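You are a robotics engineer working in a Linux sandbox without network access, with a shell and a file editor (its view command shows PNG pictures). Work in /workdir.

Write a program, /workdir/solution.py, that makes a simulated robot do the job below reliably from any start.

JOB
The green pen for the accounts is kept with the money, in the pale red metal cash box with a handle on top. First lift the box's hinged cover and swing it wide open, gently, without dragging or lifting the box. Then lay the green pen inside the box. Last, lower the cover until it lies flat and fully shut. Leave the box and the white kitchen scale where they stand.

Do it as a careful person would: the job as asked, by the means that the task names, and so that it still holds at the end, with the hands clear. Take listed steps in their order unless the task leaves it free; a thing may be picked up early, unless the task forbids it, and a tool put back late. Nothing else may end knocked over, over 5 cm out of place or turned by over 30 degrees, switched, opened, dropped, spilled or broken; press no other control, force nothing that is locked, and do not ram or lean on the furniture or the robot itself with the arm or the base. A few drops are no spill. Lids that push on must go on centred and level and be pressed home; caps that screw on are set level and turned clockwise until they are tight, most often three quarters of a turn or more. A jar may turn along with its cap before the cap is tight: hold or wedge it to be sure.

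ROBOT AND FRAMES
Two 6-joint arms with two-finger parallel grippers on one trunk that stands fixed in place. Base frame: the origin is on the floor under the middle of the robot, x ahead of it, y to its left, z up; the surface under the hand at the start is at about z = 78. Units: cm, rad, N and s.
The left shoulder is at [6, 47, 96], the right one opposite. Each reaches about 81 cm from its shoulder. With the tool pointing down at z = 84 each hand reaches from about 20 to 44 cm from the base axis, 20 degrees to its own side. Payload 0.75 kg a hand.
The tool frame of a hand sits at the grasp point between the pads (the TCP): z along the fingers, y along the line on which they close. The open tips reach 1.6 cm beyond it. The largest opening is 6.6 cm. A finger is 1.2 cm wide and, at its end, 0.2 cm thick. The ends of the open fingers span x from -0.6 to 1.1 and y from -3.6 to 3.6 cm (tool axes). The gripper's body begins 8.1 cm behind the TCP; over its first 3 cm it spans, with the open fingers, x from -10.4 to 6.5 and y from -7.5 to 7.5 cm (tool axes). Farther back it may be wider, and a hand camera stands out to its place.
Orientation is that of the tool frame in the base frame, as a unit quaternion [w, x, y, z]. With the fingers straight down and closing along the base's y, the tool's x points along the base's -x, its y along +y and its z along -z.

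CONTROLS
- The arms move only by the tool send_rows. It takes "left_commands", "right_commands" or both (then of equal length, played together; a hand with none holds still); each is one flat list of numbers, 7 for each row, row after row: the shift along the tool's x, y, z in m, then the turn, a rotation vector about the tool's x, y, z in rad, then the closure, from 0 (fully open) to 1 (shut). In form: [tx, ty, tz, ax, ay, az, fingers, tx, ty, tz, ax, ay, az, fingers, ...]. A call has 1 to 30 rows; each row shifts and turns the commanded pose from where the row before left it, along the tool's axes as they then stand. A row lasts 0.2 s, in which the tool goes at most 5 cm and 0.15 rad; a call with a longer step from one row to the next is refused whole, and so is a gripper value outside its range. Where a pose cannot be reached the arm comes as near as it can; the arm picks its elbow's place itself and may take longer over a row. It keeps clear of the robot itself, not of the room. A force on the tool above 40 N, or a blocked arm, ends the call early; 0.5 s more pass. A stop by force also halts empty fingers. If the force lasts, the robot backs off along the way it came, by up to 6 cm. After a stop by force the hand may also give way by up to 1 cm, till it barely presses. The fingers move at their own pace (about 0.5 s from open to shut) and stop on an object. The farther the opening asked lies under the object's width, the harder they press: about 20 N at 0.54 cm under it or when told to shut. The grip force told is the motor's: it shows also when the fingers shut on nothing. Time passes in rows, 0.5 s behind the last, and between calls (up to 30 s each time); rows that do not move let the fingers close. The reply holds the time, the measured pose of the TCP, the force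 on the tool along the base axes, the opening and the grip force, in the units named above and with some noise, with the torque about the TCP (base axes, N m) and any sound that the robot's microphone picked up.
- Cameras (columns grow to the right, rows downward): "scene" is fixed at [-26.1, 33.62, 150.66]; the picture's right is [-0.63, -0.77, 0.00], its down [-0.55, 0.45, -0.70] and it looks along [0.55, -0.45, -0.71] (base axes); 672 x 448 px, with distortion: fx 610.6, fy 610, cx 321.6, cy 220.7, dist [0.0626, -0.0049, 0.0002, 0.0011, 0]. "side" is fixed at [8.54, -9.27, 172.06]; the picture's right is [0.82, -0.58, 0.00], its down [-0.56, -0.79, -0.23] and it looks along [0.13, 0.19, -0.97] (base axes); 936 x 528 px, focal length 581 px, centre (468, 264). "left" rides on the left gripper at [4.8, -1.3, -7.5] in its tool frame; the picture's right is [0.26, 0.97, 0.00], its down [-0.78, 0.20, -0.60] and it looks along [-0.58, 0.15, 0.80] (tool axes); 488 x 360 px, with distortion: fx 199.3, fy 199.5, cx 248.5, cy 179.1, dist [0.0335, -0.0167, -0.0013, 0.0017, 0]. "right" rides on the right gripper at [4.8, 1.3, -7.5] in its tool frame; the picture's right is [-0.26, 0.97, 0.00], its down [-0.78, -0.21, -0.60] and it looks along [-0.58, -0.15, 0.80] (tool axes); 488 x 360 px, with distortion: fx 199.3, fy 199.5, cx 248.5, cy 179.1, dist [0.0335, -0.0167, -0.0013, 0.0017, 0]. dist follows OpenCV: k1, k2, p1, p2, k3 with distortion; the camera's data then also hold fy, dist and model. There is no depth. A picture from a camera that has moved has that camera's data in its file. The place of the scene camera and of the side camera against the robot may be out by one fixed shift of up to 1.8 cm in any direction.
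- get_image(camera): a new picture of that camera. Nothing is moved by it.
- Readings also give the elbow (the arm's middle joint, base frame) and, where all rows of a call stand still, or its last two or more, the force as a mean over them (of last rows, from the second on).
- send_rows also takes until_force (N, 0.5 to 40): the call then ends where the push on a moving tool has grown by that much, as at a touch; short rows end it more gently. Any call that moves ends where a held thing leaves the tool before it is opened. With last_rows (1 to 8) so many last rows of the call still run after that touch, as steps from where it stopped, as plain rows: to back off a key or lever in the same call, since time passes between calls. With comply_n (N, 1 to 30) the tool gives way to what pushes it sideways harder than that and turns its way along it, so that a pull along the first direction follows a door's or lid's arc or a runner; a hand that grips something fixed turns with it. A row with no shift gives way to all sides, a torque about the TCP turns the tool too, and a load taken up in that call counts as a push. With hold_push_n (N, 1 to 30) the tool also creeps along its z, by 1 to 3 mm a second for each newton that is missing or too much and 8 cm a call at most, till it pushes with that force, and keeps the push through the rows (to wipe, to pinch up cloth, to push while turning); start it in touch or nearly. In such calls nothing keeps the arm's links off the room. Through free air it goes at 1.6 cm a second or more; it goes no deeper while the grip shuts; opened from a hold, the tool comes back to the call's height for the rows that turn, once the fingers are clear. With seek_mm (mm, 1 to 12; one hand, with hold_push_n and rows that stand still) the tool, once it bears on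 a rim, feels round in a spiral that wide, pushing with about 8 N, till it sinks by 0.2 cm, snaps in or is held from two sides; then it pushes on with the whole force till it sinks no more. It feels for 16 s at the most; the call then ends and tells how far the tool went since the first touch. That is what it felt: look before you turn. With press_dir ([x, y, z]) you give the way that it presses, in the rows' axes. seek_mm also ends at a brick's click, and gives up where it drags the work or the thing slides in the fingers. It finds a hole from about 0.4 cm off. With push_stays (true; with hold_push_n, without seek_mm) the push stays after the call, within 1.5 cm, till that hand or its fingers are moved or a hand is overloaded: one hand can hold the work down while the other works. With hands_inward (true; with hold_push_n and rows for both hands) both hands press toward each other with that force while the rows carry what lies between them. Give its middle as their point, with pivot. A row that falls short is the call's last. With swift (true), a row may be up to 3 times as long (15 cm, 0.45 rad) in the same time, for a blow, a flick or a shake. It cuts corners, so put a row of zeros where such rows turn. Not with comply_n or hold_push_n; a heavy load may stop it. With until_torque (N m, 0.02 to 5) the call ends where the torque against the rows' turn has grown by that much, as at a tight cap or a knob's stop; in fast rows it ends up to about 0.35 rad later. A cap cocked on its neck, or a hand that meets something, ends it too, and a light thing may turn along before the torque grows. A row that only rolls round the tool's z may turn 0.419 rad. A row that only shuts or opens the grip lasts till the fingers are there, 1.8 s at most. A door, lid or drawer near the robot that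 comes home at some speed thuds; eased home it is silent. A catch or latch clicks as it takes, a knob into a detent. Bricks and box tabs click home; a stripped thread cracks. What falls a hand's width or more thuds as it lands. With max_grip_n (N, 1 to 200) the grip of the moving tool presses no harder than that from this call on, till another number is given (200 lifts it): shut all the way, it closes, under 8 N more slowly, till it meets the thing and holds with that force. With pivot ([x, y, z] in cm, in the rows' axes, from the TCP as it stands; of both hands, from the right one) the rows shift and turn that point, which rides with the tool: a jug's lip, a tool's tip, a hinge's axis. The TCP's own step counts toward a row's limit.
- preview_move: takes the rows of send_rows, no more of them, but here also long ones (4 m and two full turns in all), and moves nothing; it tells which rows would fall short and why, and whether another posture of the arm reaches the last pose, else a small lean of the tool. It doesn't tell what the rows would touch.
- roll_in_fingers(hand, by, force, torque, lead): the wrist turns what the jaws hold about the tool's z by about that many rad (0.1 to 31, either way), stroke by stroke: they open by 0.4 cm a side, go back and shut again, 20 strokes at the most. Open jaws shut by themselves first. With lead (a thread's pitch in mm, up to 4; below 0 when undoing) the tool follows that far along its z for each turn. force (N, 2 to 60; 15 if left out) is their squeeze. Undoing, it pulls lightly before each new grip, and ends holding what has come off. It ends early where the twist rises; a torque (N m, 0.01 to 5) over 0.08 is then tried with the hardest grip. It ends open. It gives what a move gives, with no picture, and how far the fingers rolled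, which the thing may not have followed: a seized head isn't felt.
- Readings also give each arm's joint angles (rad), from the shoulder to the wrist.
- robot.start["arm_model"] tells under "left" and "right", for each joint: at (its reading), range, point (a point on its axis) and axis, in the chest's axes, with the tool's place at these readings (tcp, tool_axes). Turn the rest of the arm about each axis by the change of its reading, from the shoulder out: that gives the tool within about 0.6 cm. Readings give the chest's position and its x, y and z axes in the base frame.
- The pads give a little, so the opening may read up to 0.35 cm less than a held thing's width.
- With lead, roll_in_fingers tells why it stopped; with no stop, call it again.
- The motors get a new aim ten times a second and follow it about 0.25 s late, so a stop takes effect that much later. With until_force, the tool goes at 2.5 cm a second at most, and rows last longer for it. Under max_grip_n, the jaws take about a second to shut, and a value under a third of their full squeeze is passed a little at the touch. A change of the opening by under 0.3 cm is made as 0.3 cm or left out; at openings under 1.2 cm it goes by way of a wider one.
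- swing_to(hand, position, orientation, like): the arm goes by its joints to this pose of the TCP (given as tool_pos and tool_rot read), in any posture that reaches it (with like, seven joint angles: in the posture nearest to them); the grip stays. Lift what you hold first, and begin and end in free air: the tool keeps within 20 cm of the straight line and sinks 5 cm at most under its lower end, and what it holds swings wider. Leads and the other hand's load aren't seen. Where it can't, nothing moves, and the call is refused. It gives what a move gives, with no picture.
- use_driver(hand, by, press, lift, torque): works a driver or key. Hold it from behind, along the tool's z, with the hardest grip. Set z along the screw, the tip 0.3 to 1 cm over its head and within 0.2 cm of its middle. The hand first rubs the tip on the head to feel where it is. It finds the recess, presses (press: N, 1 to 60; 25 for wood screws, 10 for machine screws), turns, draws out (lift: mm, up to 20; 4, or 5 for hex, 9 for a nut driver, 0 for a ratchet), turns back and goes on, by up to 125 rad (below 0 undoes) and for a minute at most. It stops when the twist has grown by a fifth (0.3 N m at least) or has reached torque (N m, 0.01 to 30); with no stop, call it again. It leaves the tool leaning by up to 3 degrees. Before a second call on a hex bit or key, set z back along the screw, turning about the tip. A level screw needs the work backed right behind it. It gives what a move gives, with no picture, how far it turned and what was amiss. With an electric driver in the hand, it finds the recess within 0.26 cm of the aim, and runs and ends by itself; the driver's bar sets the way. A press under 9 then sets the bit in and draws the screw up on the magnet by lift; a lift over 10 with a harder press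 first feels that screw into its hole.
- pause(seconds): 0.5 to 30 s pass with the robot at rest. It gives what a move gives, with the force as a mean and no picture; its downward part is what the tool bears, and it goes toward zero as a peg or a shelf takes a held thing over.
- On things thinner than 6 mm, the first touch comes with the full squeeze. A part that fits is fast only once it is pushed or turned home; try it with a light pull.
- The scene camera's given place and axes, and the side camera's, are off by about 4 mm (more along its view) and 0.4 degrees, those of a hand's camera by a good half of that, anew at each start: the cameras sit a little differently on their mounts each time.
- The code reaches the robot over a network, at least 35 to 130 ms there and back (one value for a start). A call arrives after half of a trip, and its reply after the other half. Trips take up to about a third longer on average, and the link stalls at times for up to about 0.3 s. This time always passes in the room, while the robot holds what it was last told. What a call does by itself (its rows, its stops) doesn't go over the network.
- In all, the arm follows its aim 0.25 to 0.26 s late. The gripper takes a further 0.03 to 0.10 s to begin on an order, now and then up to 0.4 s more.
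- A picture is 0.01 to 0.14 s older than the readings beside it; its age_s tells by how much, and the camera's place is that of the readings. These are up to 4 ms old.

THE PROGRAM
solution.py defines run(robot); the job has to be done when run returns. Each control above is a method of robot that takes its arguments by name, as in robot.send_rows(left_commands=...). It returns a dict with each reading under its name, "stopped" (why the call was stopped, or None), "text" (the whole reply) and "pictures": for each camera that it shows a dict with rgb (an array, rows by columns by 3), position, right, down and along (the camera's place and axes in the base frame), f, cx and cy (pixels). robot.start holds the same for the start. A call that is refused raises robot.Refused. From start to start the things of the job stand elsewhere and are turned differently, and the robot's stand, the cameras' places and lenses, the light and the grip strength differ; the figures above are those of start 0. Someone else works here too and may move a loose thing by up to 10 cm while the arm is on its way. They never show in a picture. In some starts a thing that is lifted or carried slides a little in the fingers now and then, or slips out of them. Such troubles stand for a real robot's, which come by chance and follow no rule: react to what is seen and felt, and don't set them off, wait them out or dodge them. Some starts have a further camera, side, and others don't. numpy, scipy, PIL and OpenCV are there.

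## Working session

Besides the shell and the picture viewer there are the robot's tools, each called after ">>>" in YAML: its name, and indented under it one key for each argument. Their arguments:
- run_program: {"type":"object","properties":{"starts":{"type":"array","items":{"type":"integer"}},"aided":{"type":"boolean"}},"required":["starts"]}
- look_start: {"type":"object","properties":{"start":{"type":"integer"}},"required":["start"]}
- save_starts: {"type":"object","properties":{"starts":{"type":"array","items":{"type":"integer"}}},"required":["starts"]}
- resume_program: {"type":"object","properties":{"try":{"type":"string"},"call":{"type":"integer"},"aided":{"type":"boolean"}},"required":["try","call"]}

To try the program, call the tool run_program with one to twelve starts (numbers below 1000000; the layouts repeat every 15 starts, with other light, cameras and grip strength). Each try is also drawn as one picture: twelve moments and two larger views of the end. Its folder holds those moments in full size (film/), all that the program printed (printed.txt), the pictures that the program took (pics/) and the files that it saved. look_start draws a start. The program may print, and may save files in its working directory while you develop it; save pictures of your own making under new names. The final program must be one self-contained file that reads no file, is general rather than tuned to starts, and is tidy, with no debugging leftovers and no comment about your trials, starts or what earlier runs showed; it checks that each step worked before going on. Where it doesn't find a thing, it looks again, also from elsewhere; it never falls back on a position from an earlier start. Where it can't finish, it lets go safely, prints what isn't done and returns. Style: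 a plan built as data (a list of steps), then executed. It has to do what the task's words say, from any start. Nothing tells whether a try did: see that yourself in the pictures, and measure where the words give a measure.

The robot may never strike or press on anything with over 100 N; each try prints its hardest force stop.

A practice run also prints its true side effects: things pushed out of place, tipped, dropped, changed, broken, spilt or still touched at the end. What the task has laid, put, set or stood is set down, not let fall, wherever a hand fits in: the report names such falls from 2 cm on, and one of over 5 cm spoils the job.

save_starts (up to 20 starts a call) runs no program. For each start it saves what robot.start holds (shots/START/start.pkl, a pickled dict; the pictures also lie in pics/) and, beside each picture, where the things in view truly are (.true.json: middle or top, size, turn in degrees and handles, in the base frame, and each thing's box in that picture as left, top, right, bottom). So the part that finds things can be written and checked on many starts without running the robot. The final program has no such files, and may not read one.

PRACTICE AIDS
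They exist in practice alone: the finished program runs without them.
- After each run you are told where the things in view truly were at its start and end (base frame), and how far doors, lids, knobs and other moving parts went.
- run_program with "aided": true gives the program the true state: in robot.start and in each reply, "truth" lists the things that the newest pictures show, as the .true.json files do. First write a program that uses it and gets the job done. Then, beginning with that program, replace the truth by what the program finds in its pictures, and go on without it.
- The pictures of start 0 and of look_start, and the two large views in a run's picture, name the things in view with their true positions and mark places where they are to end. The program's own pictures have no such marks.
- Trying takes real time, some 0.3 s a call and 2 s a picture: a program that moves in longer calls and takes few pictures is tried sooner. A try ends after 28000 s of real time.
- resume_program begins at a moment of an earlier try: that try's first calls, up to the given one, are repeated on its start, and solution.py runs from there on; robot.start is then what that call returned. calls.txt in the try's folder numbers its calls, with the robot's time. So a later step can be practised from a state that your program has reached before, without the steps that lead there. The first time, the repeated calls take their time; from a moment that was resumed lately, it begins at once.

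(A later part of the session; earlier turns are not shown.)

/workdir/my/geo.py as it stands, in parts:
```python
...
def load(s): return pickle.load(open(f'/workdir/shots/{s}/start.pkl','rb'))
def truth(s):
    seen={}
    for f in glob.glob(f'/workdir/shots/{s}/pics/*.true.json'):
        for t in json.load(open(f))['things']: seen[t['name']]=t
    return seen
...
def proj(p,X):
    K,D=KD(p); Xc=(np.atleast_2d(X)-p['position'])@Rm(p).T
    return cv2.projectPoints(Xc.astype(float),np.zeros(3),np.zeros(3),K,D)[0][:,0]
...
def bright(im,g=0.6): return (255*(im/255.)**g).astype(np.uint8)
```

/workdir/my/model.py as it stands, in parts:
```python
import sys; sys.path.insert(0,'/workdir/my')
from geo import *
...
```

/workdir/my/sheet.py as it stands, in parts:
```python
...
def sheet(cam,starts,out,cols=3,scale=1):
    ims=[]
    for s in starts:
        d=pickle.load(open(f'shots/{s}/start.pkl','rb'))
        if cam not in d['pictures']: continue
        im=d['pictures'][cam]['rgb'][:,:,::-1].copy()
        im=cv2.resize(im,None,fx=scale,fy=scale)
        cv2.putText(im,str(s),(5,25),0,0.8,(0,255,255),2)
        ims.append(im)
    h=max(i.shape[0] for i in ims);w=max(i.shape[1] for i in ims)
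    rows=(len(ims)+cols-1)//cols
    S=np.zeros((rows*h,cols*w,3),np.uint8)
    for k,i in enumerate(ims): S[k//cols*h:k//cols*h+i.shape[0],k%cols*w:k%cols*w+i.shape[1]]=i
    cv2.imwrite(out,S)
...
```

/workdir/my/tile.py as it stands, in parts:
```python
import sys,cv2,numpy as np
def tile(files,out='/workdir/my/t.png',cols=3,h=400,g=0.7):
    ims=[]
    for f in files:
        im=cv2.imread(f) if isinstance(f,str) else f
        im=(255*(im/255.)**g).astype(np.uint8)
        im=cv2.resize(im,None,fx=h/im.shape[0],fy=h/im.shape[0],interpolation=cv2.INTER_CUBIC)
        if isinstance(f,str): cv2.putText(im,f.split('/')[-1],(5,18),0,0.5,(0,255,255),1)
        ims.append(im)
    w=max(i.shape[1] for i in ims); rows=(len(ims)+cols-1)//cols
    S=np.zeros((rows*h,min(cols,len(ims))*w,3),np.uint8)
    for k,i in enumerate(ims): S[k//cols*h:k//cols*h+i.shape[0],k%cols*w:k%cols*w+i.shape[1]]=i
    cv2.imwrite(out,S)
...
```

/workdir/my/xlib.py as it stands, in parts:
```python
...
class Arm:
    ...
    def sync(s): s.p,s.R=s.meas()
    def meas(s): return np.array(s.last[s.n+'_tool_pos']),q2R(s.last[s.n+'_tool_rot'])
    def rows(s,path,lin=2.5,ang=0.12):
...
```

```bash
mkdir -p /workdir/src; cd /workdir/src; cat > a_head.py <<'E'
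"""Opens the cash box, lays the green pen in it and shuts it again.

The cover falls shut unless it is swung past upright, and a cabinet hangs right behind it, so
the hands share the swing: the left one moves it by the handle near shut, the right one takes
its side edge between the open fingers for the rest. The right hand also carries the pen.
Lengths are in cm. The box frame has its origin in the middle of the hinge, x backward, z up.
"""
from dataclasses import dataclass, field, replace

import cv2
import numpy as np
from scipy.ndimage import map_coordinates
from scipy.spatial.transform import Rotation

TABLE_Z = 78.0
HINGE_HEIGHT = 6.1
BODY_LOW, BODY_HIGH = (-14.1, -10.0, -HINGE_HEIGHT), (-0.1, 10.0, -0.1)
COVER_LOW, COVER_HIGH = (-14.3, -10.15, 0.0), (0.0, 10.15, 1.15)
BODY_ROUND, COVER_ROUND = 1.2, 0.7
HANDLE = np.array([-11.6, 0.0, 3.5])
X, Y, Z = np.eye(3)


# ---------------------------------------------------------------- geometry

def unit(v):
    return np.asarray(v, float) / np.linalg.norm(v)


def turn(vector):
    return Rotation.from_rotvec(vector).as_matrix()


def about(axis, degrees):
    return turn(np.radians(degrees) * axis)


def turn_vector(matrix):
    return Rotation.from_matrix(matrix).as_rotvec()


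def tool_axes(along, closing):
    """The orientation whose fingers point along one way and close as nearly as can be along another."""
    z = unit(along)
    y = unit(closing - z * (z @ closing))
    return np.column_stack([np.cross(y, z), y, z])


E
cat > b_vision.py <<'E'
# ---------------------------------------------------------------- pictures

class View:
    """A picture freed of distortion. Its camera may be turned a little about `pivot`."""

    def __init__(self, picture, pivot=None):
        self.focal = np.array([picture["f"], picture.get("fy", picture["f"])])
        self.centre = np.array([picture["cx"], picture["cy"]])
        self.position = np.array(picture["position"], float)
        self.axes = np.column_stack([picture["right"], picture["down"], picture["along"]])
        self.on_hand = pivot is not None
        self.pivot = np.array(pivot, float) if self.on_hand else self.position
        matrix = np.array([[self.focal[0], 0, self.centre[0]], [0, self.focal[1], self.centre[1]], [0, 0, 1]])
        rgb = np.asarray(picture["rgb"], np.float32)
        distortion = np.array(picture.get("dist", np.zeros(5)), float)
        maps = cv2.initUndistortRectifyMap(matrix, distortion, None, matrix, rgb.shape[1::-1], cv2.CV_32FC1)
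        rgb = cv2.remap(rgb, *maps, cv2.INTER_LINEAR, borderMode=cv2.BORDER_REPLICATE)
        self.rgb = cv2.GaussianBlur(rgb, (0, 0), 0.7)

    def placed(self, skew):
        error = turn(skew)
        return self.pivot + error @ (self.position - self.pivot), error @ self.axes

    def project(self, points, skew):
        position, axes = self.placed(skew)
        local = (points - position) @ axes
        return local[..., :2] / np.maximum(local[..., 2:], 0.5) * self.focal + self.centre

    def on_level(self, pixels, height, skew):
        position, axes = self.placed(skew)
        rays = np.column_stack([(pixels - self.centre) / self.focal, np.ones(len(pixels))]) @ axes.T
        return position + rays * (height - position[2]) / np.minimum(rays[:, 2:], -1e-3)

    def shows(self, pixels, margin=2):
        return np.all((pixels >= margin) & (pixels <= np.array(self.rgb.shape[1::-1]) - 1 - margin), axis=-1)

    def colours(self, pixels):
        where = [pixels[..., 1], pixels[..., 0]]
        return np.stack([map_coordinates(self.rgb[..., c], where, order=1, mode="nearest") for c in range(3)], -1)

    def lookup(self, image, pixels):
        """The values of a map of this picture at these pixels; 0 outside it."""
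        index = np.clip(np.rint(pixels), 0, np.array(image.shape[::-1]) - 1).astype(int)
        return image[index[..., 1], index[..., 0]] * self.shows(pixels)


def chroma(rgb):
    """Log red over green and log green over blue, which shade hardly changes."""
    logs = np.log(rgb + 3.0)
    return logs[..., :2] - logs[..., 1:]


def pinkness(rgb, shade):
    off = (chroma(rgb) - shade) / (0.085, 0.075)
    return np.exp(-0.5 * np.sum(off ** 2, axis=-1)) * np.clip((rgb[..., 0] - 25) / 30, 0, 1)


def looks_like_robot(rgb):
    return (chroma(rgb).sum(axis=-1) < 0.24) & (np.abs(chroma(rgb)).max(axis=-1) < 0.2) & (rgb[..., 1] < 85)


# ---------------------------------------------------------------- finding the box

@dataclass
class Box:
    """The box as one camera places it. `skew` is that camera's turn from where it is read to be."""
    hinge: np.ndarray
    yaw: float = 0.0
    angle: float = 0.0
    skew: np.ndarray = field(default_factory=lambda: np.zeros(3))
    support: int = 0
    share: float = 0.0

    def axes(self, angle=0.0):
        return about(Z, self.yaw) @ about(Y, angle)

    def point(self, local, angle=0.0):
        return self.hinge + np.asarray(local) @ self.axes(angle).T

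    def local(self, point):
        return (point - self.hinge) @ self.axes()


def rounded_block(low, high, radius):
    corners = []
    for quarter, (x, y) in enumerate([(high[0], high[1]), (low[0], high[1]), (low[0], low[1]), (high[0], low[1])]):
        middle = np.array([x, y]) - radius * np.sign([x - (low[0] + high[0]) / 2, y])
        for a in np.radians(90 * quarter + np.array([0, 45, 90])):
            corners += [[*(middle + radius * np.array([np.cos(a), np.sin(a)])), z] for z in (low[2], high[2])]
    return np.array(corners)


BODY = rounded_block(BODY_LOW, BODY_HIGH, BODY_ROUND)
COVER = rounded_block(COVER_LOW, COVER_HIGH, COVER_ROUND)
BOX_PINK = np.array([0.28, 0.16])


def outline(view, box):
    """Points on the outline of the box: place in their part, whether on the cover, pixel, outward normal."""
    parts = [(BODY, 0.0), (COVER, box.angle)]
    corners = [view.project(box.point(block, angle), box.skew).astype(np.float32) for block, angle in parts]
    hulls = [cv2.convexHull(c, returnPoints=False)[:, 0] for c in corners]
    found = []
    for part, (block, angle) in enumerate(parts):
        other = corners[1 - part][hulls[1 - part]]
        for i, j in zip(hulls[part], np.roll(hulls[part], -1)):
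            count = int(np.linalg.norm(block[j] - block[i]) / 0.5)
            side = corners[part][j] - corners[part][i]
            if count < 3 or np.linalg.norm(side) < 3:
                continue
            normal = unit([side[1], -side[0]])
            places = block[i] + np.outer((np.arange(count) + 0.5) / count, block[j] - block[i])
            pixels = view.project(box.point(places, angle), box.skew)
            for place, pixel in zip(places[view.shows(pixels, 4)], pixels[view.shows(pixels, 4)]):
                if cv2.pointPolygonTest(other, tuple(map(float, pixel + normal)), False) < 0:
                    found.append([*place, part, *pixel, *normal])
    found = np.array(found).reshape(-1, 8)
    return found[:, :3], found[:, 3] > 0, found[:, 4:6], found[:, 6:]


def edges_near(view, pixels, normals, reach, shade):
    """Along each normal, the clearest step from pink to something else, and how clear it is."""
    offsets = np.arange(-reach - 3, reach + 3.1, 0.5)
    line = pixels[:, None] + offsets[:, None] * normals[:, None]
    sideways = (normals @ [[0, 1], [-1, 0]])[:, None]
    profile = np.mean([view.colours(line + k * sideways) for k in (-1.5, 0, 1.5)], axis=0)
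    inside = (profile[:, :-12] + profile[:, 2:-10]) / 2
    outside = (profile[:, 10:-2] + profile[:, 12:]) / 2
    slope = np.linalg.norm(profile[:, 7:-5] - profile[:, 5:-7], axis=-1)
    pink_in, pink_out = pinkness(inside, shade), pinkness(outside, shade)
    darkening = np.clip(1 - outside.sum(-1) / (inside.sum(-1) + 1), 0, 1)
    clarity = np.clip(pink_in - pink_out + 0.4 * pink_in * darkening, 0, 1) * view.shows(line[:, 6:-6], 3)
    score = np.sqrt(slope) * clarity * np.exp(-0.5 * (offsets[6:-6] / reach) ** 2)
    rows, best = np.arange(len(pixels)), score.argmax(axis=1)
    window = np.clip(best[:, None] + np.arange(-3, 4), 0, slope.shape[1] - 1)
    weights = slope[rows[:, None], window] ** 3 + 1e-9
    offset = np.sum(weights * offsets[6:-6][window], axis=1) / weights.sum(axis=1)
    hidden = looks_like_robot(outside[rows, best])
    return pixels + offset[:, None] * normals, np.where(hidden, 0, clarity[rows, best])


def own_shade(view, box):
    """The colour that the box has in this picture."""
    top = [[x, y, COVER_HIGH[2]] for x in np.linspace(-13, -1, 9) for y in np.linspace(-9, 9, 13)]
    pixels = view.project(box.point(top, box.angle), box.skew)
    colours = view.colours(pixels[view.shows(pixels)])
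    shade = BOX_PINK
    for _ in range(3):
        weights = pinkness(colours, shade)
        shade = (weights @ chroma(colours) + 2 * BOX_PINK) / (weights.sum() + 2)
    return shade


def fit_box(view, guess, spread, reaches=(12, 8, 5, 3, 3), prior=None):
    """Moves the guess till its outline lies on the picture's edges.

    `spread` tells how far the truth may lie from the prior: level and in height (cm), then in
    yaw, cover angle and camera skew (degrees).
    """
    def values(box):
        return np.r_[box.hinge, box.yaw, box.angle, np.degrees(box.skew)]

    def boxed(v):
        return Box(v[:3], v[3], v[4], np.radians(v[5:]))

    def pixels_of(v):
        box = boxed(v)
        points = np.where(on_cover[:, None], box.point(places, box.angle), box.point(places))
        return view.project(points, box.skew)

    expected, v = values(prior or guess), values(guess)
    stiffness = np.diag(np.repeat(spread, [2, 1, 1, 1, 3]) ** -2.0)
    for reach in reaches:
        places, on_cover, pixels, normals = outline(view, boxed(v))
        if len(places) < 10:
            return replace(guess, support=0, share=0.0)
        targets, clarity = edges_near(view, pixels, normals, reach, own_shade(view, boxed(v)))
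        for scale in np.array([0.5, 0.3, 0.2, 0.15]) * reach + 0.3:
            now = pixels_of(v)
            miss = np.sum((targets - now) * normals, axis=1)
            slopes = np.column_stack([np.sum((pixels_of(v + 0.01 * e) - now) * normals, axis=1) / 0.01
                                      for e in np.eye(8)])
            weighted = slopes.T * np.minimum(clarity / 0.4, 1) / (1 + (miss / scale) ** 2) ** 2
            v = v + np.linalg.solve(weighted @ slopes + stiffness, weighted @ miss + stiffness @ (expected - v))
    agree = (clarity > 0.15) & (np.abs(miss) < 1.5)
    free = ~looks_like_robot(view.colours(pixels + 3 * normals))
    return replace(boxed(v), support=int(agree.sum()), share=agree.sum() / max(1, np.sum(agree | free)))


def search_box(view, angle, xs, ys, yaws, skew=np.zeros(3), height=TABLE_Z + HINGE_HEIGHT):
    """The hinge place and yaw, out of those given, at which pink best fills the box and no more."""
    rgb = cv2.GaussianBlur(view.rgb, (0, 0), 1.2)
    pink = np.where(looks_like_robot(rgb), 0, pinkness(rgb, BOX_PINK) * np.clip(rgb[..., 0] / 110, 0, 1) - 0.3)
    hinges = np.array([[x, y, height] for x in xs for y in ys])
    best = (-np.inf, None)
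    for yaw in yaws:
        for tile in np.unique(np.floor(hinges[:, :2] / 12), axis=0):
            group = hinges[np.all(np.floor(hinges[:, :2] / 12) == tile, axis=1)]
            box = Box(group.mean(axis=0), yaw, angle, skew)
            places, on_cover, pixels, normals = (part[::3] for part in outline(view, box))
            if len(places) < 5:
                continue
            rim = np.where(on_cover[:, None], box.point(places, angle), box.point(places))
            step = view.focal[0] / np.linalg.norm(rim - view.position, axis=1, keepdims=True) * normals
            shifted = view.project(rim + (group - box.hinge)[:, None], skew)
            scores = sum(weight * view.lookup(pink, shifted + depth * step).sum(axis=1)
                         for depth, weight in ((-4.5, 0.7), (-2.5, 0.7), (-1.0, 1), (1.0, -1), (2.5, -0.4)))
            if scores.max() > best[0]:
                best = (scores.max(), Box(group[scores.argmax()], yaw, angle, skew))
    return best[1]


E
cat > ../my/v.py <<'E'
import sys,glob; sys.path.insert(0,'/workdir/my')
from geo import load,truth,bright
exec(''.join(open(f).read() for f in sorted(glob.glob('/workdir/src/[abc]_*.py'))))
np.set_printoptions(precision=2,suppress=True,linewidth=170)
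def mkview(rep,cam): return View(rep['pictures'][cam],rep[cam+'_tool_pos'] if cam in('left','right') else None)
def draw(view,box,size=330,label=''):
    places,oc,px,n=outline(view,box); im=bright(np.clip(view.rgb,0,255)[:,:,::-1],0.7)
    if len(px)<3: return cv2.resize(im,(size,size))
    t,c=edges_near(view,px,n,3,own_shade(view,box))
    m=(px.min(0)+px.max(0))/2; r=np.ptp(px,axis=0).max()/2*1.25; k=size/2/r
    M=np.array([[k,0,size/2-k*m[0]],[0,k,size/2-k*m[1]]]); o=cv2.warpAffine(im,M,(size,size),flags=cv2.INTER_CUBIC)
    for p,q,w in zip(px,t,c):
        cv2.circle(o,tuple(np.rint(M@[*p,1]).astype(int)),1,(0,255,0) if w>0.15 and np.linalg.norm(p-q)<1.5 else (0,0,255),-1)
    cv2.putText(o,label,(3,14),0,0.45,(0,255,255)); return o
def sheet(ims,cols=6,out='/workdir/my/t.png'):
    ims=list(ims)+[np.zeros_like(ims[0])]*(-len(ims)%cols)
    cv2.imwrite(out,np.vstack([np.hstack(ims[i:i+cols]) for i in range(0,len(ims),cols)]))
E
cat > ../my/t1.py <<'E'
from v import *
import time
ims=[]
for cam in sys.argv[1].split(','):
  rows=[]
  for s in range(int(sys.argv[2]),int(sys.argv[3])):
    st=load(s); P=np.array(truth(s)['cash box lid']['pivot']); v=mkview(st,cam); t=time.time()
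    g=search_box(v,0,np.arange(28,66,1.),np.arange(-26,27,1.),(-30,-15,0,15,30))
    if g is None: print(cam,s,'none'); continue
    b=fit_box(v,g,(5,0.7 if v.on_hand else 1.2,10,0.01,4 if v.on_hand else 0.4))
    bad=np.linalg.norm((b.hinge-P)[:2])>3 or abs(b.yaw)>(6 if v.on_hand else 2) or b.share<0.6
    rows.append(np.r_[b.hinge-P,b.yaw,np.degrees(b.skew),b.support,b.share,time.time()-t])
    if bad: print(cam,s,'guess',(g.hinge-P)[:2],g.yaw,'fit',rows[-1])
    if bad or s%15==3: ims.append(draw(v,b,label=f'{cam} {s}'))
  print(cam,np.percentile(rows,[10,50,90],axis=0))
sheet(ims[:24])
E
cd ../my; python3 t1.py scene,side 0 60
```

```text
scene 0 guess [ 2.8 -1. ] 0 fit [  4.75  -1.66  -2.94   0.66   0.1   -0.21  -0.   115.     0.78   0.84]
scene 1 guess [-0.1  0.9] 0 fit [  2.9    3.61  -2.63   0.33   0.34  -0.34  -0.   101.     0.98   0.69]
scene 3 guess [-2.1 -0.9] 0 fit [ -1.01   4.4   -2.36  -0.31   0.71  -0.16   0.01 141.     0.97   0.72]
scene 4 guess [0. 1.] 0 fit [  1.28   4.33  -1.97  -0.28   0.33  -0.03  -0.   131.     0.9    0.84]
scene 5 guess [-1.1  0.2] 0 fit [ -0.01   5.07  -2.37   0.07   0.62  -0.13  -0.01 114.     0.8    0.72]
scene 6 guess [ -0.8 -36. ] 30 fit [  0.36 -38.22  -0.14  30.82  -0.01   0.01   0.    30.     0.21   0.83]
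scene 10 guess [2. 0.] 0 fit [  2.3    3.53  -1.28  -0.68   0.66  -0.08  -0.   135.     0.94   0.63]
scene 11 guess [-2.1  0. ] 0 fit [  1.94   3.24  -2.25   0.07  -0.09  -0.3    0.   118.     0.83   0.47]
scene 12 guess [-1.1  0.1] 0 fit [-1.02  0.59 -1.45 -7.05  0.21 -0.    0.01 64.    0.4   0.48]
scene 15 guess [-0.2 -2. ] 0 fit [  1.87  -3.27  -2.96   0.41  -0.27  -0.13   0.   109.     0.74   0.46]
scene 17 guess [0.2 0. ] 0 fit [  2.1    3.97  -2.06  -0.     0.35  -0.03  -0.   130.     0.9    0.49]
scene 19 guess [-13.  20.] 15 fit [-13.31  18.87  -0.46   6.46   0.1    0.13   0.01  92.     0.51   0.46]
scene 21 guess [-0.8  2. ] 0 fit [ -0.28   4.61  -0.18  -0.55   0.42   0.04   0.01 171.     0.97   0.48]
scene 22 guess [-4.1 -0.4] 0 fit [  1.02   3.34  -2.57   0.4    0.48  -0.55   0.01 108.     0.96   0.48]
scene 23 guess [-1.1  0.3] 0 fit [  2.74   2.76  -2.5    0.39   0.15  -0.41  -0.   100.     0.96   0.5 ]
scene 24 guess [0.9 0.5] 0 fit [  4.45   4.59  -1.51   0.49   0.26  -0.33  -0.01 129.     0.88   0.51]
scene 26 guess [-1.1 -1. ] 0 fit [ -0.25   4.13  -1.71  -0.09   0.62   0.03  -0.01 133.     0.9    0.6 ]
scene 30 guess [-1.2  1. ] 0 fit [ -1.56   2.7   -2.94   0.16  -0.2   -0.43  -0.   119.     0.82   0.54]
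scene 31 guess [-0.1 -0.1] 0 fit [  2.99   1.21  -2.38   0.04  -0.22  -0.51   0.01 120.     0.83   0.62]
scene 33 guess [-1.1 -0.9] 15 fit [-0.23 -2.87 -2.03 18.01 -0.4  -0.11 -0.   97.    0.54  0.65]
scene 34 guess [ 0. -2.] 0 fit [  0.92   3.63  -1.42   0.11   0.86  -0.04  -0.01 146.     0.95   0.7 ]
scene 39 guess [ 1.9 -0.5] 0 fit [  4.38   1.76  -2.05  -0.27   0.2   -0.35   0.   104.     0.83   0.48]
scene 40 guess [-5. -4.] 0 fit [-5.15 -5.67  2.76  0.48 -0.25  0.23  0.01 46.    0.32  0.48]
scene 41 guess [ 0.9 -1. ] 0 fit [  3.12   0.37  -1.62  -0.2   -0.19  -0.3    0.   121.     0.83   0.48]
scene 42 guess [-0.1  1.1] 0 fit [  3.29   1.6   -0.46   0.02  -0.1   -0.54   0.01 131.     0.91   0.5 ]
scene 44 guess [0. 1.] 0 fit [  0.95   4.53  -0.69   0.1    0.56  -0.21   0.01 181.     0.98   0.82]
scene 45 guess [ 0.8 -1. ] 0 fit [ 4.83 -3.44 -2.5  -0.2  -0.18 -0.62  0.   92.    0.69  0.82]
scene 48 guess [-2.1  0.1] 0 fit [ -1.35   3.6   -1.47   0.18   0.54  -0.02  -0.   146.     0.98   0.51]
scene 50 guess [-2.1 -2.8] 0 fit [  0.16   4.28  -2.01   0.32   0.82  -0.05  -0.01 133.     0.91   0.49]
scene 51 guess [-0.8 -3. ] 0 fit [  1.63  -3.75  -2.07   0.55  -0.51  -0.19  -0.01 120.     0.83   0.47]
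scene 52 guess [0.9 2.6] 0 fit [  3.18   5.07  -1.93   0.44   0.1   -0.2   -0.01 121.     0.84   0.49]
scene 56 guess [-2.1  1. ] 0 fit [ -1.86   3.87  -0.86   0.15   0.88   0.01  -0.   174.     0.97   0.48]
scene 57 guess [-0.1 -0.9] 0 fit [  3.84  -0.38  -1.26  -0.23  -0.11  -0.69   0.01 133.     0.9    0.48]
scene 58 guess [-0.2  1. ] 0 fit [  0.73   3.45  -1.22   0.06   0.48  -0.13   0.   119.     0.87   0.45]
scene 59 guess [-3. -3.] 0 fit [ 0.18 -4.09 -3.6  -0.45 -0.15 -0.32 -0.   96.    0.65  0.5 ]
scene [[ -1.36  -2.91  -2.57  -0.42  -0.25  -0.52  -0.01  96.9    0.69   0.47]
 [  0.95   2.11  -1.59   0.04   0.24  -0.14  -0.   120.5    0.87   0.51]
 [  3.19   4.41  -0.46   0.48   0.64   0.04   0.01 162.3    0.96   0.76]]
side 5 guess [-1.1  2.2] 0 fit [ 0.56  2.97 -2.98 -0.29  0.18 -0.17  0.   82.    0.96  0.48]
side 9 guess [-14.1 -29.5] 30 fit [-12.74 -30.07  -0.27  17.93  -0.01   0.     0.02  27.     0.19   0.53]
side 48 guess [-17.1  17.1] -15 fit [-16.58  17.7   -0.04 -13.99  -0.     0.     0.     0.     0.     0.9 ]
side 49 guess [-2.  2.] 15 fit [-2.41  1.65  0.85 12.38 -0.02  0.01  0.   35.    0.25  0.8 ]
side 55 guess [-1.  7.] 0 fit [-0.01  7.51 -1.98 -0.08  0.04  0.01  0.   64.    0.53  0.78]
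side [[ -0.98  -1.33  -2.76  -0.26  -0.13  -0.15  -0.    72.6    0.71   0.51]
 [  0.5    0.26  -2.09  -0.     0.04  -0.01  -0.   113.     0.9    0.79]
 [  1.59   1.82  -1.53   0.28   0.18   0.22   0.   140.2    0.98   0.9 ]]
```

View /workdir/my/t.png

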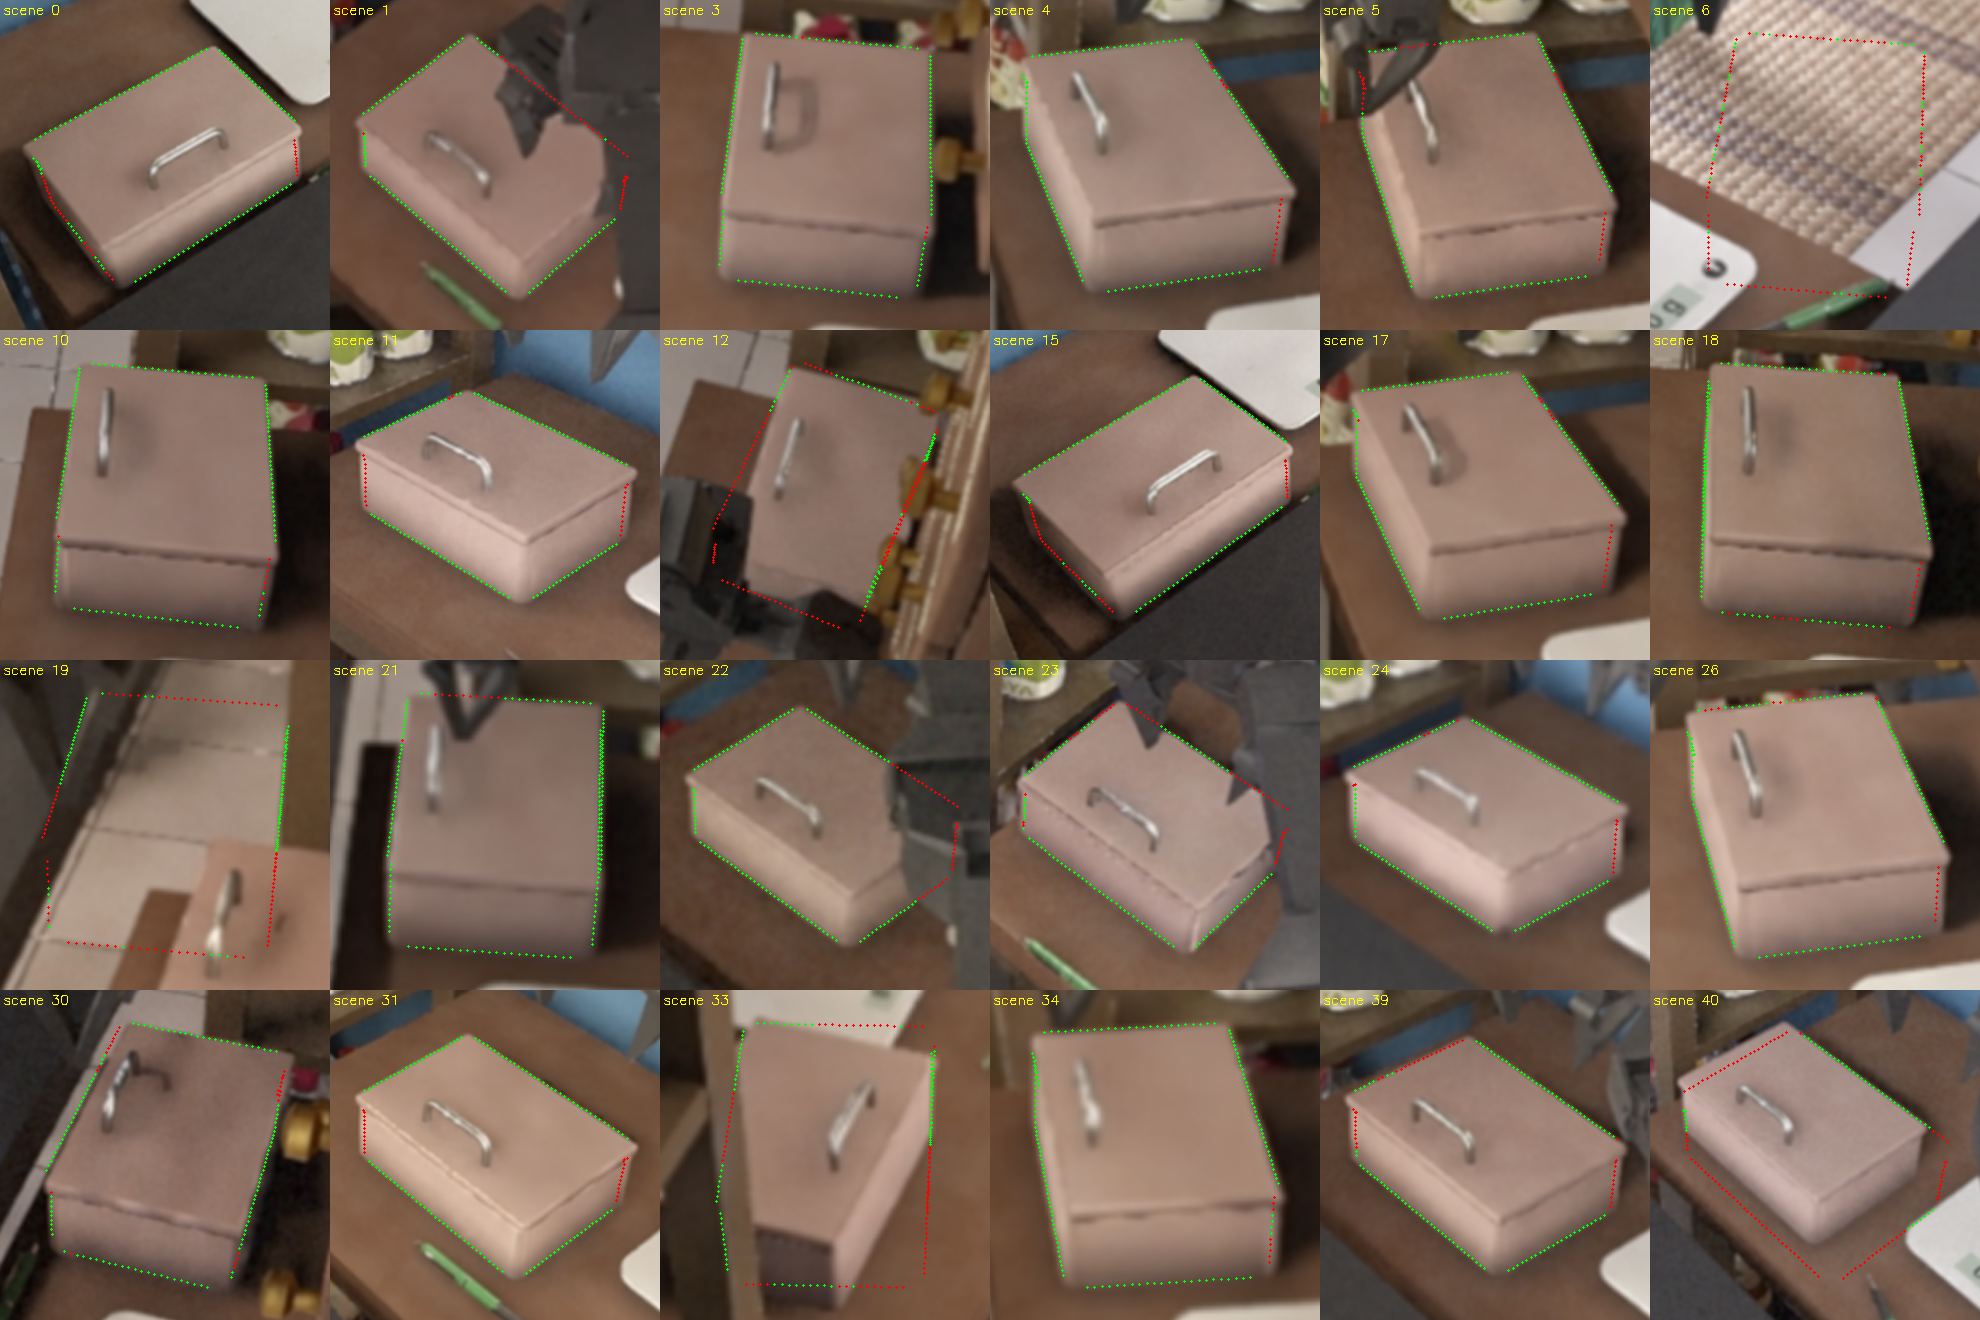

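```bash
cd /workdir/my; cat > cal.py <<'E'
import v as V
from v import *
import pickle
views=[]
for s in range(60):
    st=load(s); P=np.array(truth(s)['cash box lid']['pivot'])
    for cam in('scene','side','left','right'):
        vw=mkview(st,cam)
        g=search_box(vw,0,P[0]+np.arange(-5,5.1,.7),P[1]+np.arange(-5,5.1,.7),(0,))
        if g is None: continue
        b=fit_box(vw,g,(5,0.7,0.05,0.01,4 if vw.on_hand else 0.4))
        if b.support>85 and b.share>0.7: views.append([vw,b,P,cam,s])
print(len(views),[sum(x[3]==c for x in views) for c in('scene','side','left','right')])
names='lidfront lidback lidhalf lidtop lidbot lidr bfront bback bhalf bbot br'.split()
d=np.array([-14.3,0,10.15,1.15,0,0.7,-14.1,-0.1,10,-6.1,1.2]); d0=d.copy()
sig=np.array([.3,.15,.3,.15,.1,.5,.05,.05,.05,.5,.8])
def blocks(d): return rounded_block((d[6],-d[8],d[9]),(d[7],d[8],-0.1),d[10]),rounded_block((d[0],-d[2],d[4]),(d[1],d[2],d[3]),d[5])
for it in range(4):
    B=blocks(d); V.BODY,V.COVER=B
    H=np.diag(sig**-2.); gvec=H@(d0-d); offs=[]
    for x in views:
        vw,b,P,cam,s=x
        sp=(0.5,0.5,0.05,0.01,3.5) if vw.on_hand else (0.8,0.8,0.05,0.01,0.35)
        b=x[1]=fit_box(vw,b,sp,(4,3),prior=Box(P))
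        places,oc,px,n=outline(vw,b); t,c=edges_near(vw,px,n,3,own_shade(vw,b))
        # barycentric weights on block vertices
        W=[]
        for p,o in zip(places,oc):
            A=B[int(o)]; D=A[None]-A[:,None]; L=(D**2).sum(-1)+1e-9; tt=np.clip(((p-A[:,None])*D).sum(-1)/L,0,1)
            e=np.linalg.norm(A[:,None]+tt[...,None]*D-p,axis=-1); i,j=np.unravel_index(e.argmin(),e.shape); w=np.zeros(48); w[24*o+i]+=1-tt[i,j]; w[24*o+j]+=tt[i,j]; W.append(w)
        W=np.array(W)
        def pix(z):
            bb=Box(b.hinge+z[:3],0,0,b.skew+np.radians(z[3:6])); return (vw.project(bb.point(W@np.vstack(blocks(d+z[6:]))),bb.skew)*n).sum(1)
        z=np.zeros(17); p0=pix(z); r=(t*n).sum(1)-p0; J=np.array([(pix(z+.01*e)-p0)/.01 for e in np.eye(17)]).T
        w=np.minimum(c/.4,1)/(1+(r/.8)**2)**2*0.5
        A=J.T*w@J; g=J.T*w@r; pr=np.repeat([sp[0],sp[4]],3)**-2.
        A[:6,:6]+=np.diag(pr); g[:6]+=pr*-np.r_[b.hinge-P,np.degrees(b.skew)]
        K=A[6:,:6]@np.linalg.inv(A[:6,:6]); H+=A[6:,6:]-K@A[:6,6:]; gvec+=g[6:]-K@g[:6]
        offs.append(np.r_[b.hinge-P,np.degrees(b.skew),b.share,vw.on_hand])
    d=d+np.linalg.solve(H,gvec); print(dict(zip(names,d.round(2).tolist())))
    offs=np.array(offs)
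    for h in(0,1): print(' ',h,offs[offs[:,-1]==h].mean(0),offs[offs[:,-1]==h].std(0))
for c in('left','right'):
    o=offs[[x[3]==c for x in views]]; print(c,o.mean(0),o.std(0))
E
time python3 cal.py
```

```text
201 [57, 51, 49, 44]
{'lidfront': -14.23, 'lidback': -0.18, 'lidhalf': 9.99, 'lidtop': 0.96, 'lidbot': -0.06, 'lidr': 0.7, 'bfront': -14.06, 'bback': -0.22, 'bhalf': 9.86, 'bbot': -5.74, 'br': 1.08}
  0 [ 0.6   0.72 -1.78  0.06 -0.03 -0.02  0.88  0.  ] [0.95 1.35 0.57 0.22 0.22 0.17 0.08 0.  ]
  1 [ 0.16  0.01 -0.68  0.49 -0.26 -0.47  0.87  1.  ] [0.33 0.4  0.28 2.1  2.5  1.75 0.07 0.  ]
{'lidfront': -14.25, 'lidback': -0.19, 'lidhalf': 10.0, 'lidtop': 0.95, 'lidbot': -0.12, 'lidr': 0.7, 'bfront': -14.09, 'bback': -0.19, 'bhalf': 9.89, 'bbot': -5.64, 'br': 0.88}
  0 [-0.05  0.09 -0.13  0.02 -0.03 -0.02  0.93  0.  ] [0.66 0.74 0.4  0.19 0.19 0.17 0.08 0.  ]
  1 [-0.11 -0.05  0.05  0.49 -0.21 -0.44  0.92  1.  ] [0.25 0.35 0.25 2.09 2.48 1.7  0.07 0.  ]
{'lidfront': -14.27, 'lidback': -0.21, 'lidhalf': 10.0, 'lidtop': 0.92, 'lidbot': -0.2, 'lidr': 0.7, 'bfront': -14.11, 'bback': -0.17, 'bhalf': 9.91, 'bbot': -5.63, 'br': 0.82}
  0 [-0.09  0.05 -0.09  0.01 -0.03 -0.01  0.94  0.  ] [0.66 0.72 0.37 0.18 0.2  0.17 0.08 0.  ]
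  1 [-0.12 -0.05  0.03  0.5  -0.15 -0.46  0.93  1.  ] [0.26 0.34 0.24 2.06 2.46 1.72 0.07 0.  ]
{'lidfront': -14.27, 'lidback': -0.21, 'lidhalf': 10.0, 'lidtop': 0.87, 'lidbot': -0.24, 'lidr': 0.7, 'bfront': -14.13, 'bback': -0.15, 'bhalf': 9.93, 'bbot': -5.67, 'br': 0.84}
  0 [-0.09  0.05 -0.13 -0.   -0.02 -0.01  0.94  0.  ] [0.66 0.72 0.38 0.18 0.2  0.17 0.08 0.  ]
  1 [-0.09 -0.04  0.04  0.51 -0.16 -0.48  0.93  1.  ] [0.26 0.34 0.24 2.05 2.45 1.73 0.07 0.  ]
left [-0.22  0.09  0.09  0.06 -1.26 -0.53  0.94  1.  ] [0.25 0.33 0.24 1.57 1.72 1.74 0.06 0.  ]
right [ 0.04 -0.17 -0.02  1.    1.06 -0.43  0.92  1.  ] [0.2  0.29 0.23 2.39 2.56 1.72 0.08 0.  ]
real	1m24.120s
user	1m22.730s
sys	0m1.552s
```

```bash
cd /workdir/my; python3 - <<'E'
s=open('../src/a_head.py').read()
s=s.replace("(-14.1, -10.0, -HINGE_HEIGHT), (-0.1, 10.0, -0.1)","(-14.1, -9.92, -5.66), (-0.17, 9.92, -0.1)").replace("(-14.3, -10.15, 0.0), (0.0, 10.15, 1.15)","(-14.25, -10.0, -0.1), (-0.2, 10.0, 0.95)").replace("1.2, 0.7","0.85, 0.7")
open('../src/a_head.py','w').write(s)
E
cat > t2.py <<'E'
from v import *
for cam in('scene','side','left','right'):
  R=[]
  for s in range(60):
    st=load(s); P=np.array(truth(s)['cash box lid']['pivot']); vw=mkview(st,cam)
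    g=search_box(vw,0,P[0]+np.arange(-4,4.1,1),P[1]+np.arange(-4,4.1,1),(0,))
    if g is None: continue
    b=fit_box(vw,g,(5,0.7,0.05,0.01,4 if vw.on_hand else 0.4))
    if b.support<60 or b.share<.7: continue
    rgb=cv2.blur(vw.rgb,(5,5))[::3,::3].reshape(-1,3); c=chroma(rgb); m=np.array([0.03,0.02]); ok=(rgb[:,1]<80)&(rgb[:,1]>12)
    for k in (0.12,0.08,0.05,0.05):
        w=np.exp(-.5*(((c-m)/k)**2).sum(1))*ok; m=w@c/w.sum()
    R.append(np.r_[own_shade(vw,b),m])
  R=np.array(R); print(cam,len(R),'lid',R[:,:2].mean(0),R[:,:2].std(0),'grey',R[:,2:].mean(0),R[:,2:].std(0))
  for k in(0,1):
    a=np.polyfit(R[:,2+k],R[:,k],1); print('   slope',a,'res',np.std(R[:,k]-np.polyval(a,R[:,2+k])).round(3),'diff',(R[:,k]-R[:,2+k]).mean().round(3),(R[:,k]-R[:,2+k]).std().round(3))
E
python3 t2.py
```

```text
scene 58 lid [0.28 0.17] [0.03 0.04] grey [0.09 0.07] [0.03 0.04]
   slope [0.85 0.21] res 0.017 diff 0.195 0.018
   slope [0.74 0.11] res 0.018 diff 0.094 0.022
side 58 lid [0.28 0.16] [0.03 0.04] grey [0.09 0.07] [0.04 0.05]
   slope [0.69 0.22] res 0.014 diff 0.191 0.019
   slope [0.75 0.11] res 0.015 diff 0.088 0.019
left 52 lid [0.28 0.16] [0.04 0.04] grey [0.11 0.09] [0.05 0.05]
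   slope [0.75 0.2 ] res 0.015 diff 0.17 0.019
   slope [0.63 0.1 ] res 0.02 diff 0.068 0.028
right 57 lid [0.29 0.16] [0.04 0.04] grey [0.1  0.09] [0.05 0.06]
   slope [0.69 0.21] res 0.019 diff 0.182 0.024
   slope [0.65 0.1 ] res 0.022 diff 0.073 0.029
```

```bash
cd /workdir/my; python3 - <<'E'
s=open('../src/b_vision.py').read()
s=s.replace("self.rgb = cv2.GaussianBlur(rgb, (0, 0), 0.7)","self.rgb = white_balanced(cv2.GaussianBlur(rgb, (0, 0), 0.7))")
s=s.replace('''def pinkness(rgb, shade):
    off = (chroma(rgb) - shade) / (0.085, 0.075)''','''def white_balanced(rgb):
    """Takes out the camera's colour cast, going by the robot's own dark grey parts."""
    samples = cv2.blur(rgb, (5, 5))[::3, ::3].reshape(-1, 3)
    shades = chroma(samples[(samples[:, 1] > 12) & (samples[:, 1] < 80)])
    grey = ROBOT_GREY
    for width in (0.1, 0.07, 0.05, 0.05):
        weights = np.exp(-0.5 * np.sum(((shades - grey) / width) ** 2, axis=1))
        grey = (weights @ shades + 20 * ROBOT_GREY) / (weights.sum() + 20)
    red, blue = 0.75 * (grey - ROBOT_GREY)
    return rgb * np.exp([-red, 0, blue]).astype(np.float32)


def pinkness(rgb, shade):
    off = (chroma(rgb) - shade) / 0.07''')
s=s.replace('''    return (chroma(rgb).sum(axis=-1) < 0.24) & (np.abs(chroma(rgb)).max(axis=-1) < 0.2) & (rgb[..., 1] < 85)''','''    return (np.abs(chroma(rgb) - ROBOT_GREY + 0.02).max(axis=-1) < 0.11) & (rgb[..., 1] < 85)''')
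s=s.replace("BOX_PINK = np.array([0.28, 0.16])\n","")
s=s.replace('''class View:''','''ROBOT_GREY = np.array([0.095, 0.08])
BOX_PINK = np.array([0.28, 0.16])


class View:''')
s=s.replace('''    """The hinge place and yaw, out of those given, at which pink best fills the box and no more."""''','''    """The few hinge places and yaws, out of those given, at which pink best fills the box and no more."""''')
s=s.replace("    best = (-np.inf, None)\n","    ranked = []\n")
s=s.replace('''            if scores.max() > best[0]:
                best = (scores.max(), Box(group[scores.argmax()], yaw, angle, skew))
    return best[1]
''','''            ranked.append((scores.max(), Box(group[scores.argmax()], yaw, angle, skew)))
    return [box for score, box in sorted(ranked, key=lambda entry: -entry[0])[:3] if score > 0]
''')
open('../src/b_vision.py','w').write(s)
s=open('t1.py').read()
s=s.replace("if g is None:","if not g:").replace("b=fit_box(v,g,(5,0.7 if v.on_hand else 1.2,10,0.01,4 if v.on_hand else 0.4))","b=max([fit_box(v,k,(5,0.4 if v.on_hand else 0.7,10,0.01,3 if v.on_hand else 0.3)) for k in g],key=lambda b:b.support*b.share); g=g[0]").replace("if bad or s%15==3","if bad")
open('t1.py','w').write(s)
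E
python3 t1.py scene,side,left,right 0 60
```

```text
scene 12 guess [-1.1  3.1] 15 fit [-0.01 -0.31  0.22 -0.28 -0.04 -0.   -0.   73.    0.48  0.86]
scene 33 guess [-1.1 -0.9] 15 fit [ -2.3   -0.09  -0.48  27.36  -0.15  -0.07   0.   106.     0.58   1.01]
scene 45 guess [ 0.8 -1. ] 0 fit [  5.2   -3.87  -1.6   -1.31  -0.33  -0.75   0.01 115.     0.79   0.59]
scene [[ -1.54  -1.34  -0.69  -0.33  -0.13  -0.13  -0.   107.9    0.8    0.59]
 [ -0.01   0.17  -0.25   0.02   0.02  -0.02   0.   143.     0.98   0.73]
 [  1.12   1.57   0.27   0.36   0.24   0.13   0.01 180.     1.     0.9 ]]
side 48 guess [-10.1 -20.9] 0 fit [ -9.89 -20.54  -0.38   0.01  -0.    -0.17  -0.    88.     0.57   0.62]
side [[ -1.27  -1.24  -0.54  -0.19  -0.06  -0.05  -0.    92.8    0.85   0.57]
 [ -0.14  -0.04  -0.12   0.01  -0.     0.01   0.   124.     0.98   0.6 ]
 [  1.28   1.33   0.21   0.2    0.06   0.07   0.   154.     1.     0.65]]
left 8 guess [-24.1  31.3] 15 fit [-0.74 29.32 -0.02 18.11 -5.14 14.14  1.01 86.    0.79  0.35]
left 12 guess [-19.1  35.1] 15 fit [ 5.5  35.66  0.13 20.15 -1.85 16.14  0.9  74.    0.7   0.32]
left 23 guess [-24.1  30.3] 15 fit [-23.39  33.23  -0.    -1.91  -0.48   0.99   0.22   8.     0.11   0.3 ]
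left 27 guess [14.9 34.1] 15 fit [14.54 28.96 -0.01 14.59 -0.15  0.21 -2.02 45.    0.79  0.35]
left 29 guess [-2.  1.] 0 fit [ -3.59   0.25   0.06  -0.39  -2.18   3.22   1.71 152.     0.9    0.48]
left 33 guess [ 7.9 25.1] -15 fit [ 6.55 25.14 -0.   -8.02  1.37 -0.28 -1.89 12.    0.71  0.19]
left 42 guess [-19.1  35.1] 15 fit [ 3.27 34.79  0.01 17.   -4.72 14.16  0.98 88.    0.75  0.3 ]
left 53 guess [-24.1  31.3] 15 fit [-2.4  30.    0.02 16.07 -2.39 14.39  1.01 89.    0.79  0.32]
left 57 guess [-19.1  35.1] 15 fit [ 20.82  26.9   -0.08 -21.61  -1.1   -2.01  -1.05  17.     0.28   0.32]
left 59 guess [-3.  1.] 0 fit [ -4.57  -0.6    0.43  -0.67  -3.24   3.23   1.77 177.     0.95   0.48]
left [[ -1.26  -0.47  -0.21  -1.59  -2.22  -2.93  -0.51  87.8    0.79   0.35]
 [ -0.5    0.25  -0.01   0.2   -0.18  -0.22  -0.   124.     0.99   0.47]
 [  0.96  27.11   0.19   4.     2.08   2.35   1.34 148.2    1.     0.51]]
right 14 guess [-2.  0.] 0 fit [ -3.23  -1.23  -0.17  -1.45  -1.53   2.85  -1.33 122.     0.94   0.48]
right 29 guess [-2.  0.] 0 fit [ -3.21  -1.01  -0.14  -1.36  -1.28   2.37  -1.32 120.     0.94   0.49]
right 41 guess [-1.1  1. ] 0 fit [-4.94  0.6  -0.03  1.08  0.57  9.53 -2.12 89.    0.99  0.42]
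right 59 guess [-2.  0.] 0 fit [ -2.95  -0.88  -0.17  -1.17  -1.31   1.8   -1.32 129.     0.9    0.5 ]
right [[ -1.3   -1.22  -0.42  -1.46  -3.    -1.07  -0.87  81.6    0.94   0.43]
 [ -0.07  -0.03  -0.12   1.     0.34   0.82  -0.12 108.5    0.99   0.47]
 [  0.81   0.61   0.1    2.63   3.3    3.93   1.32 136.2    1.     0.5 ]]
```

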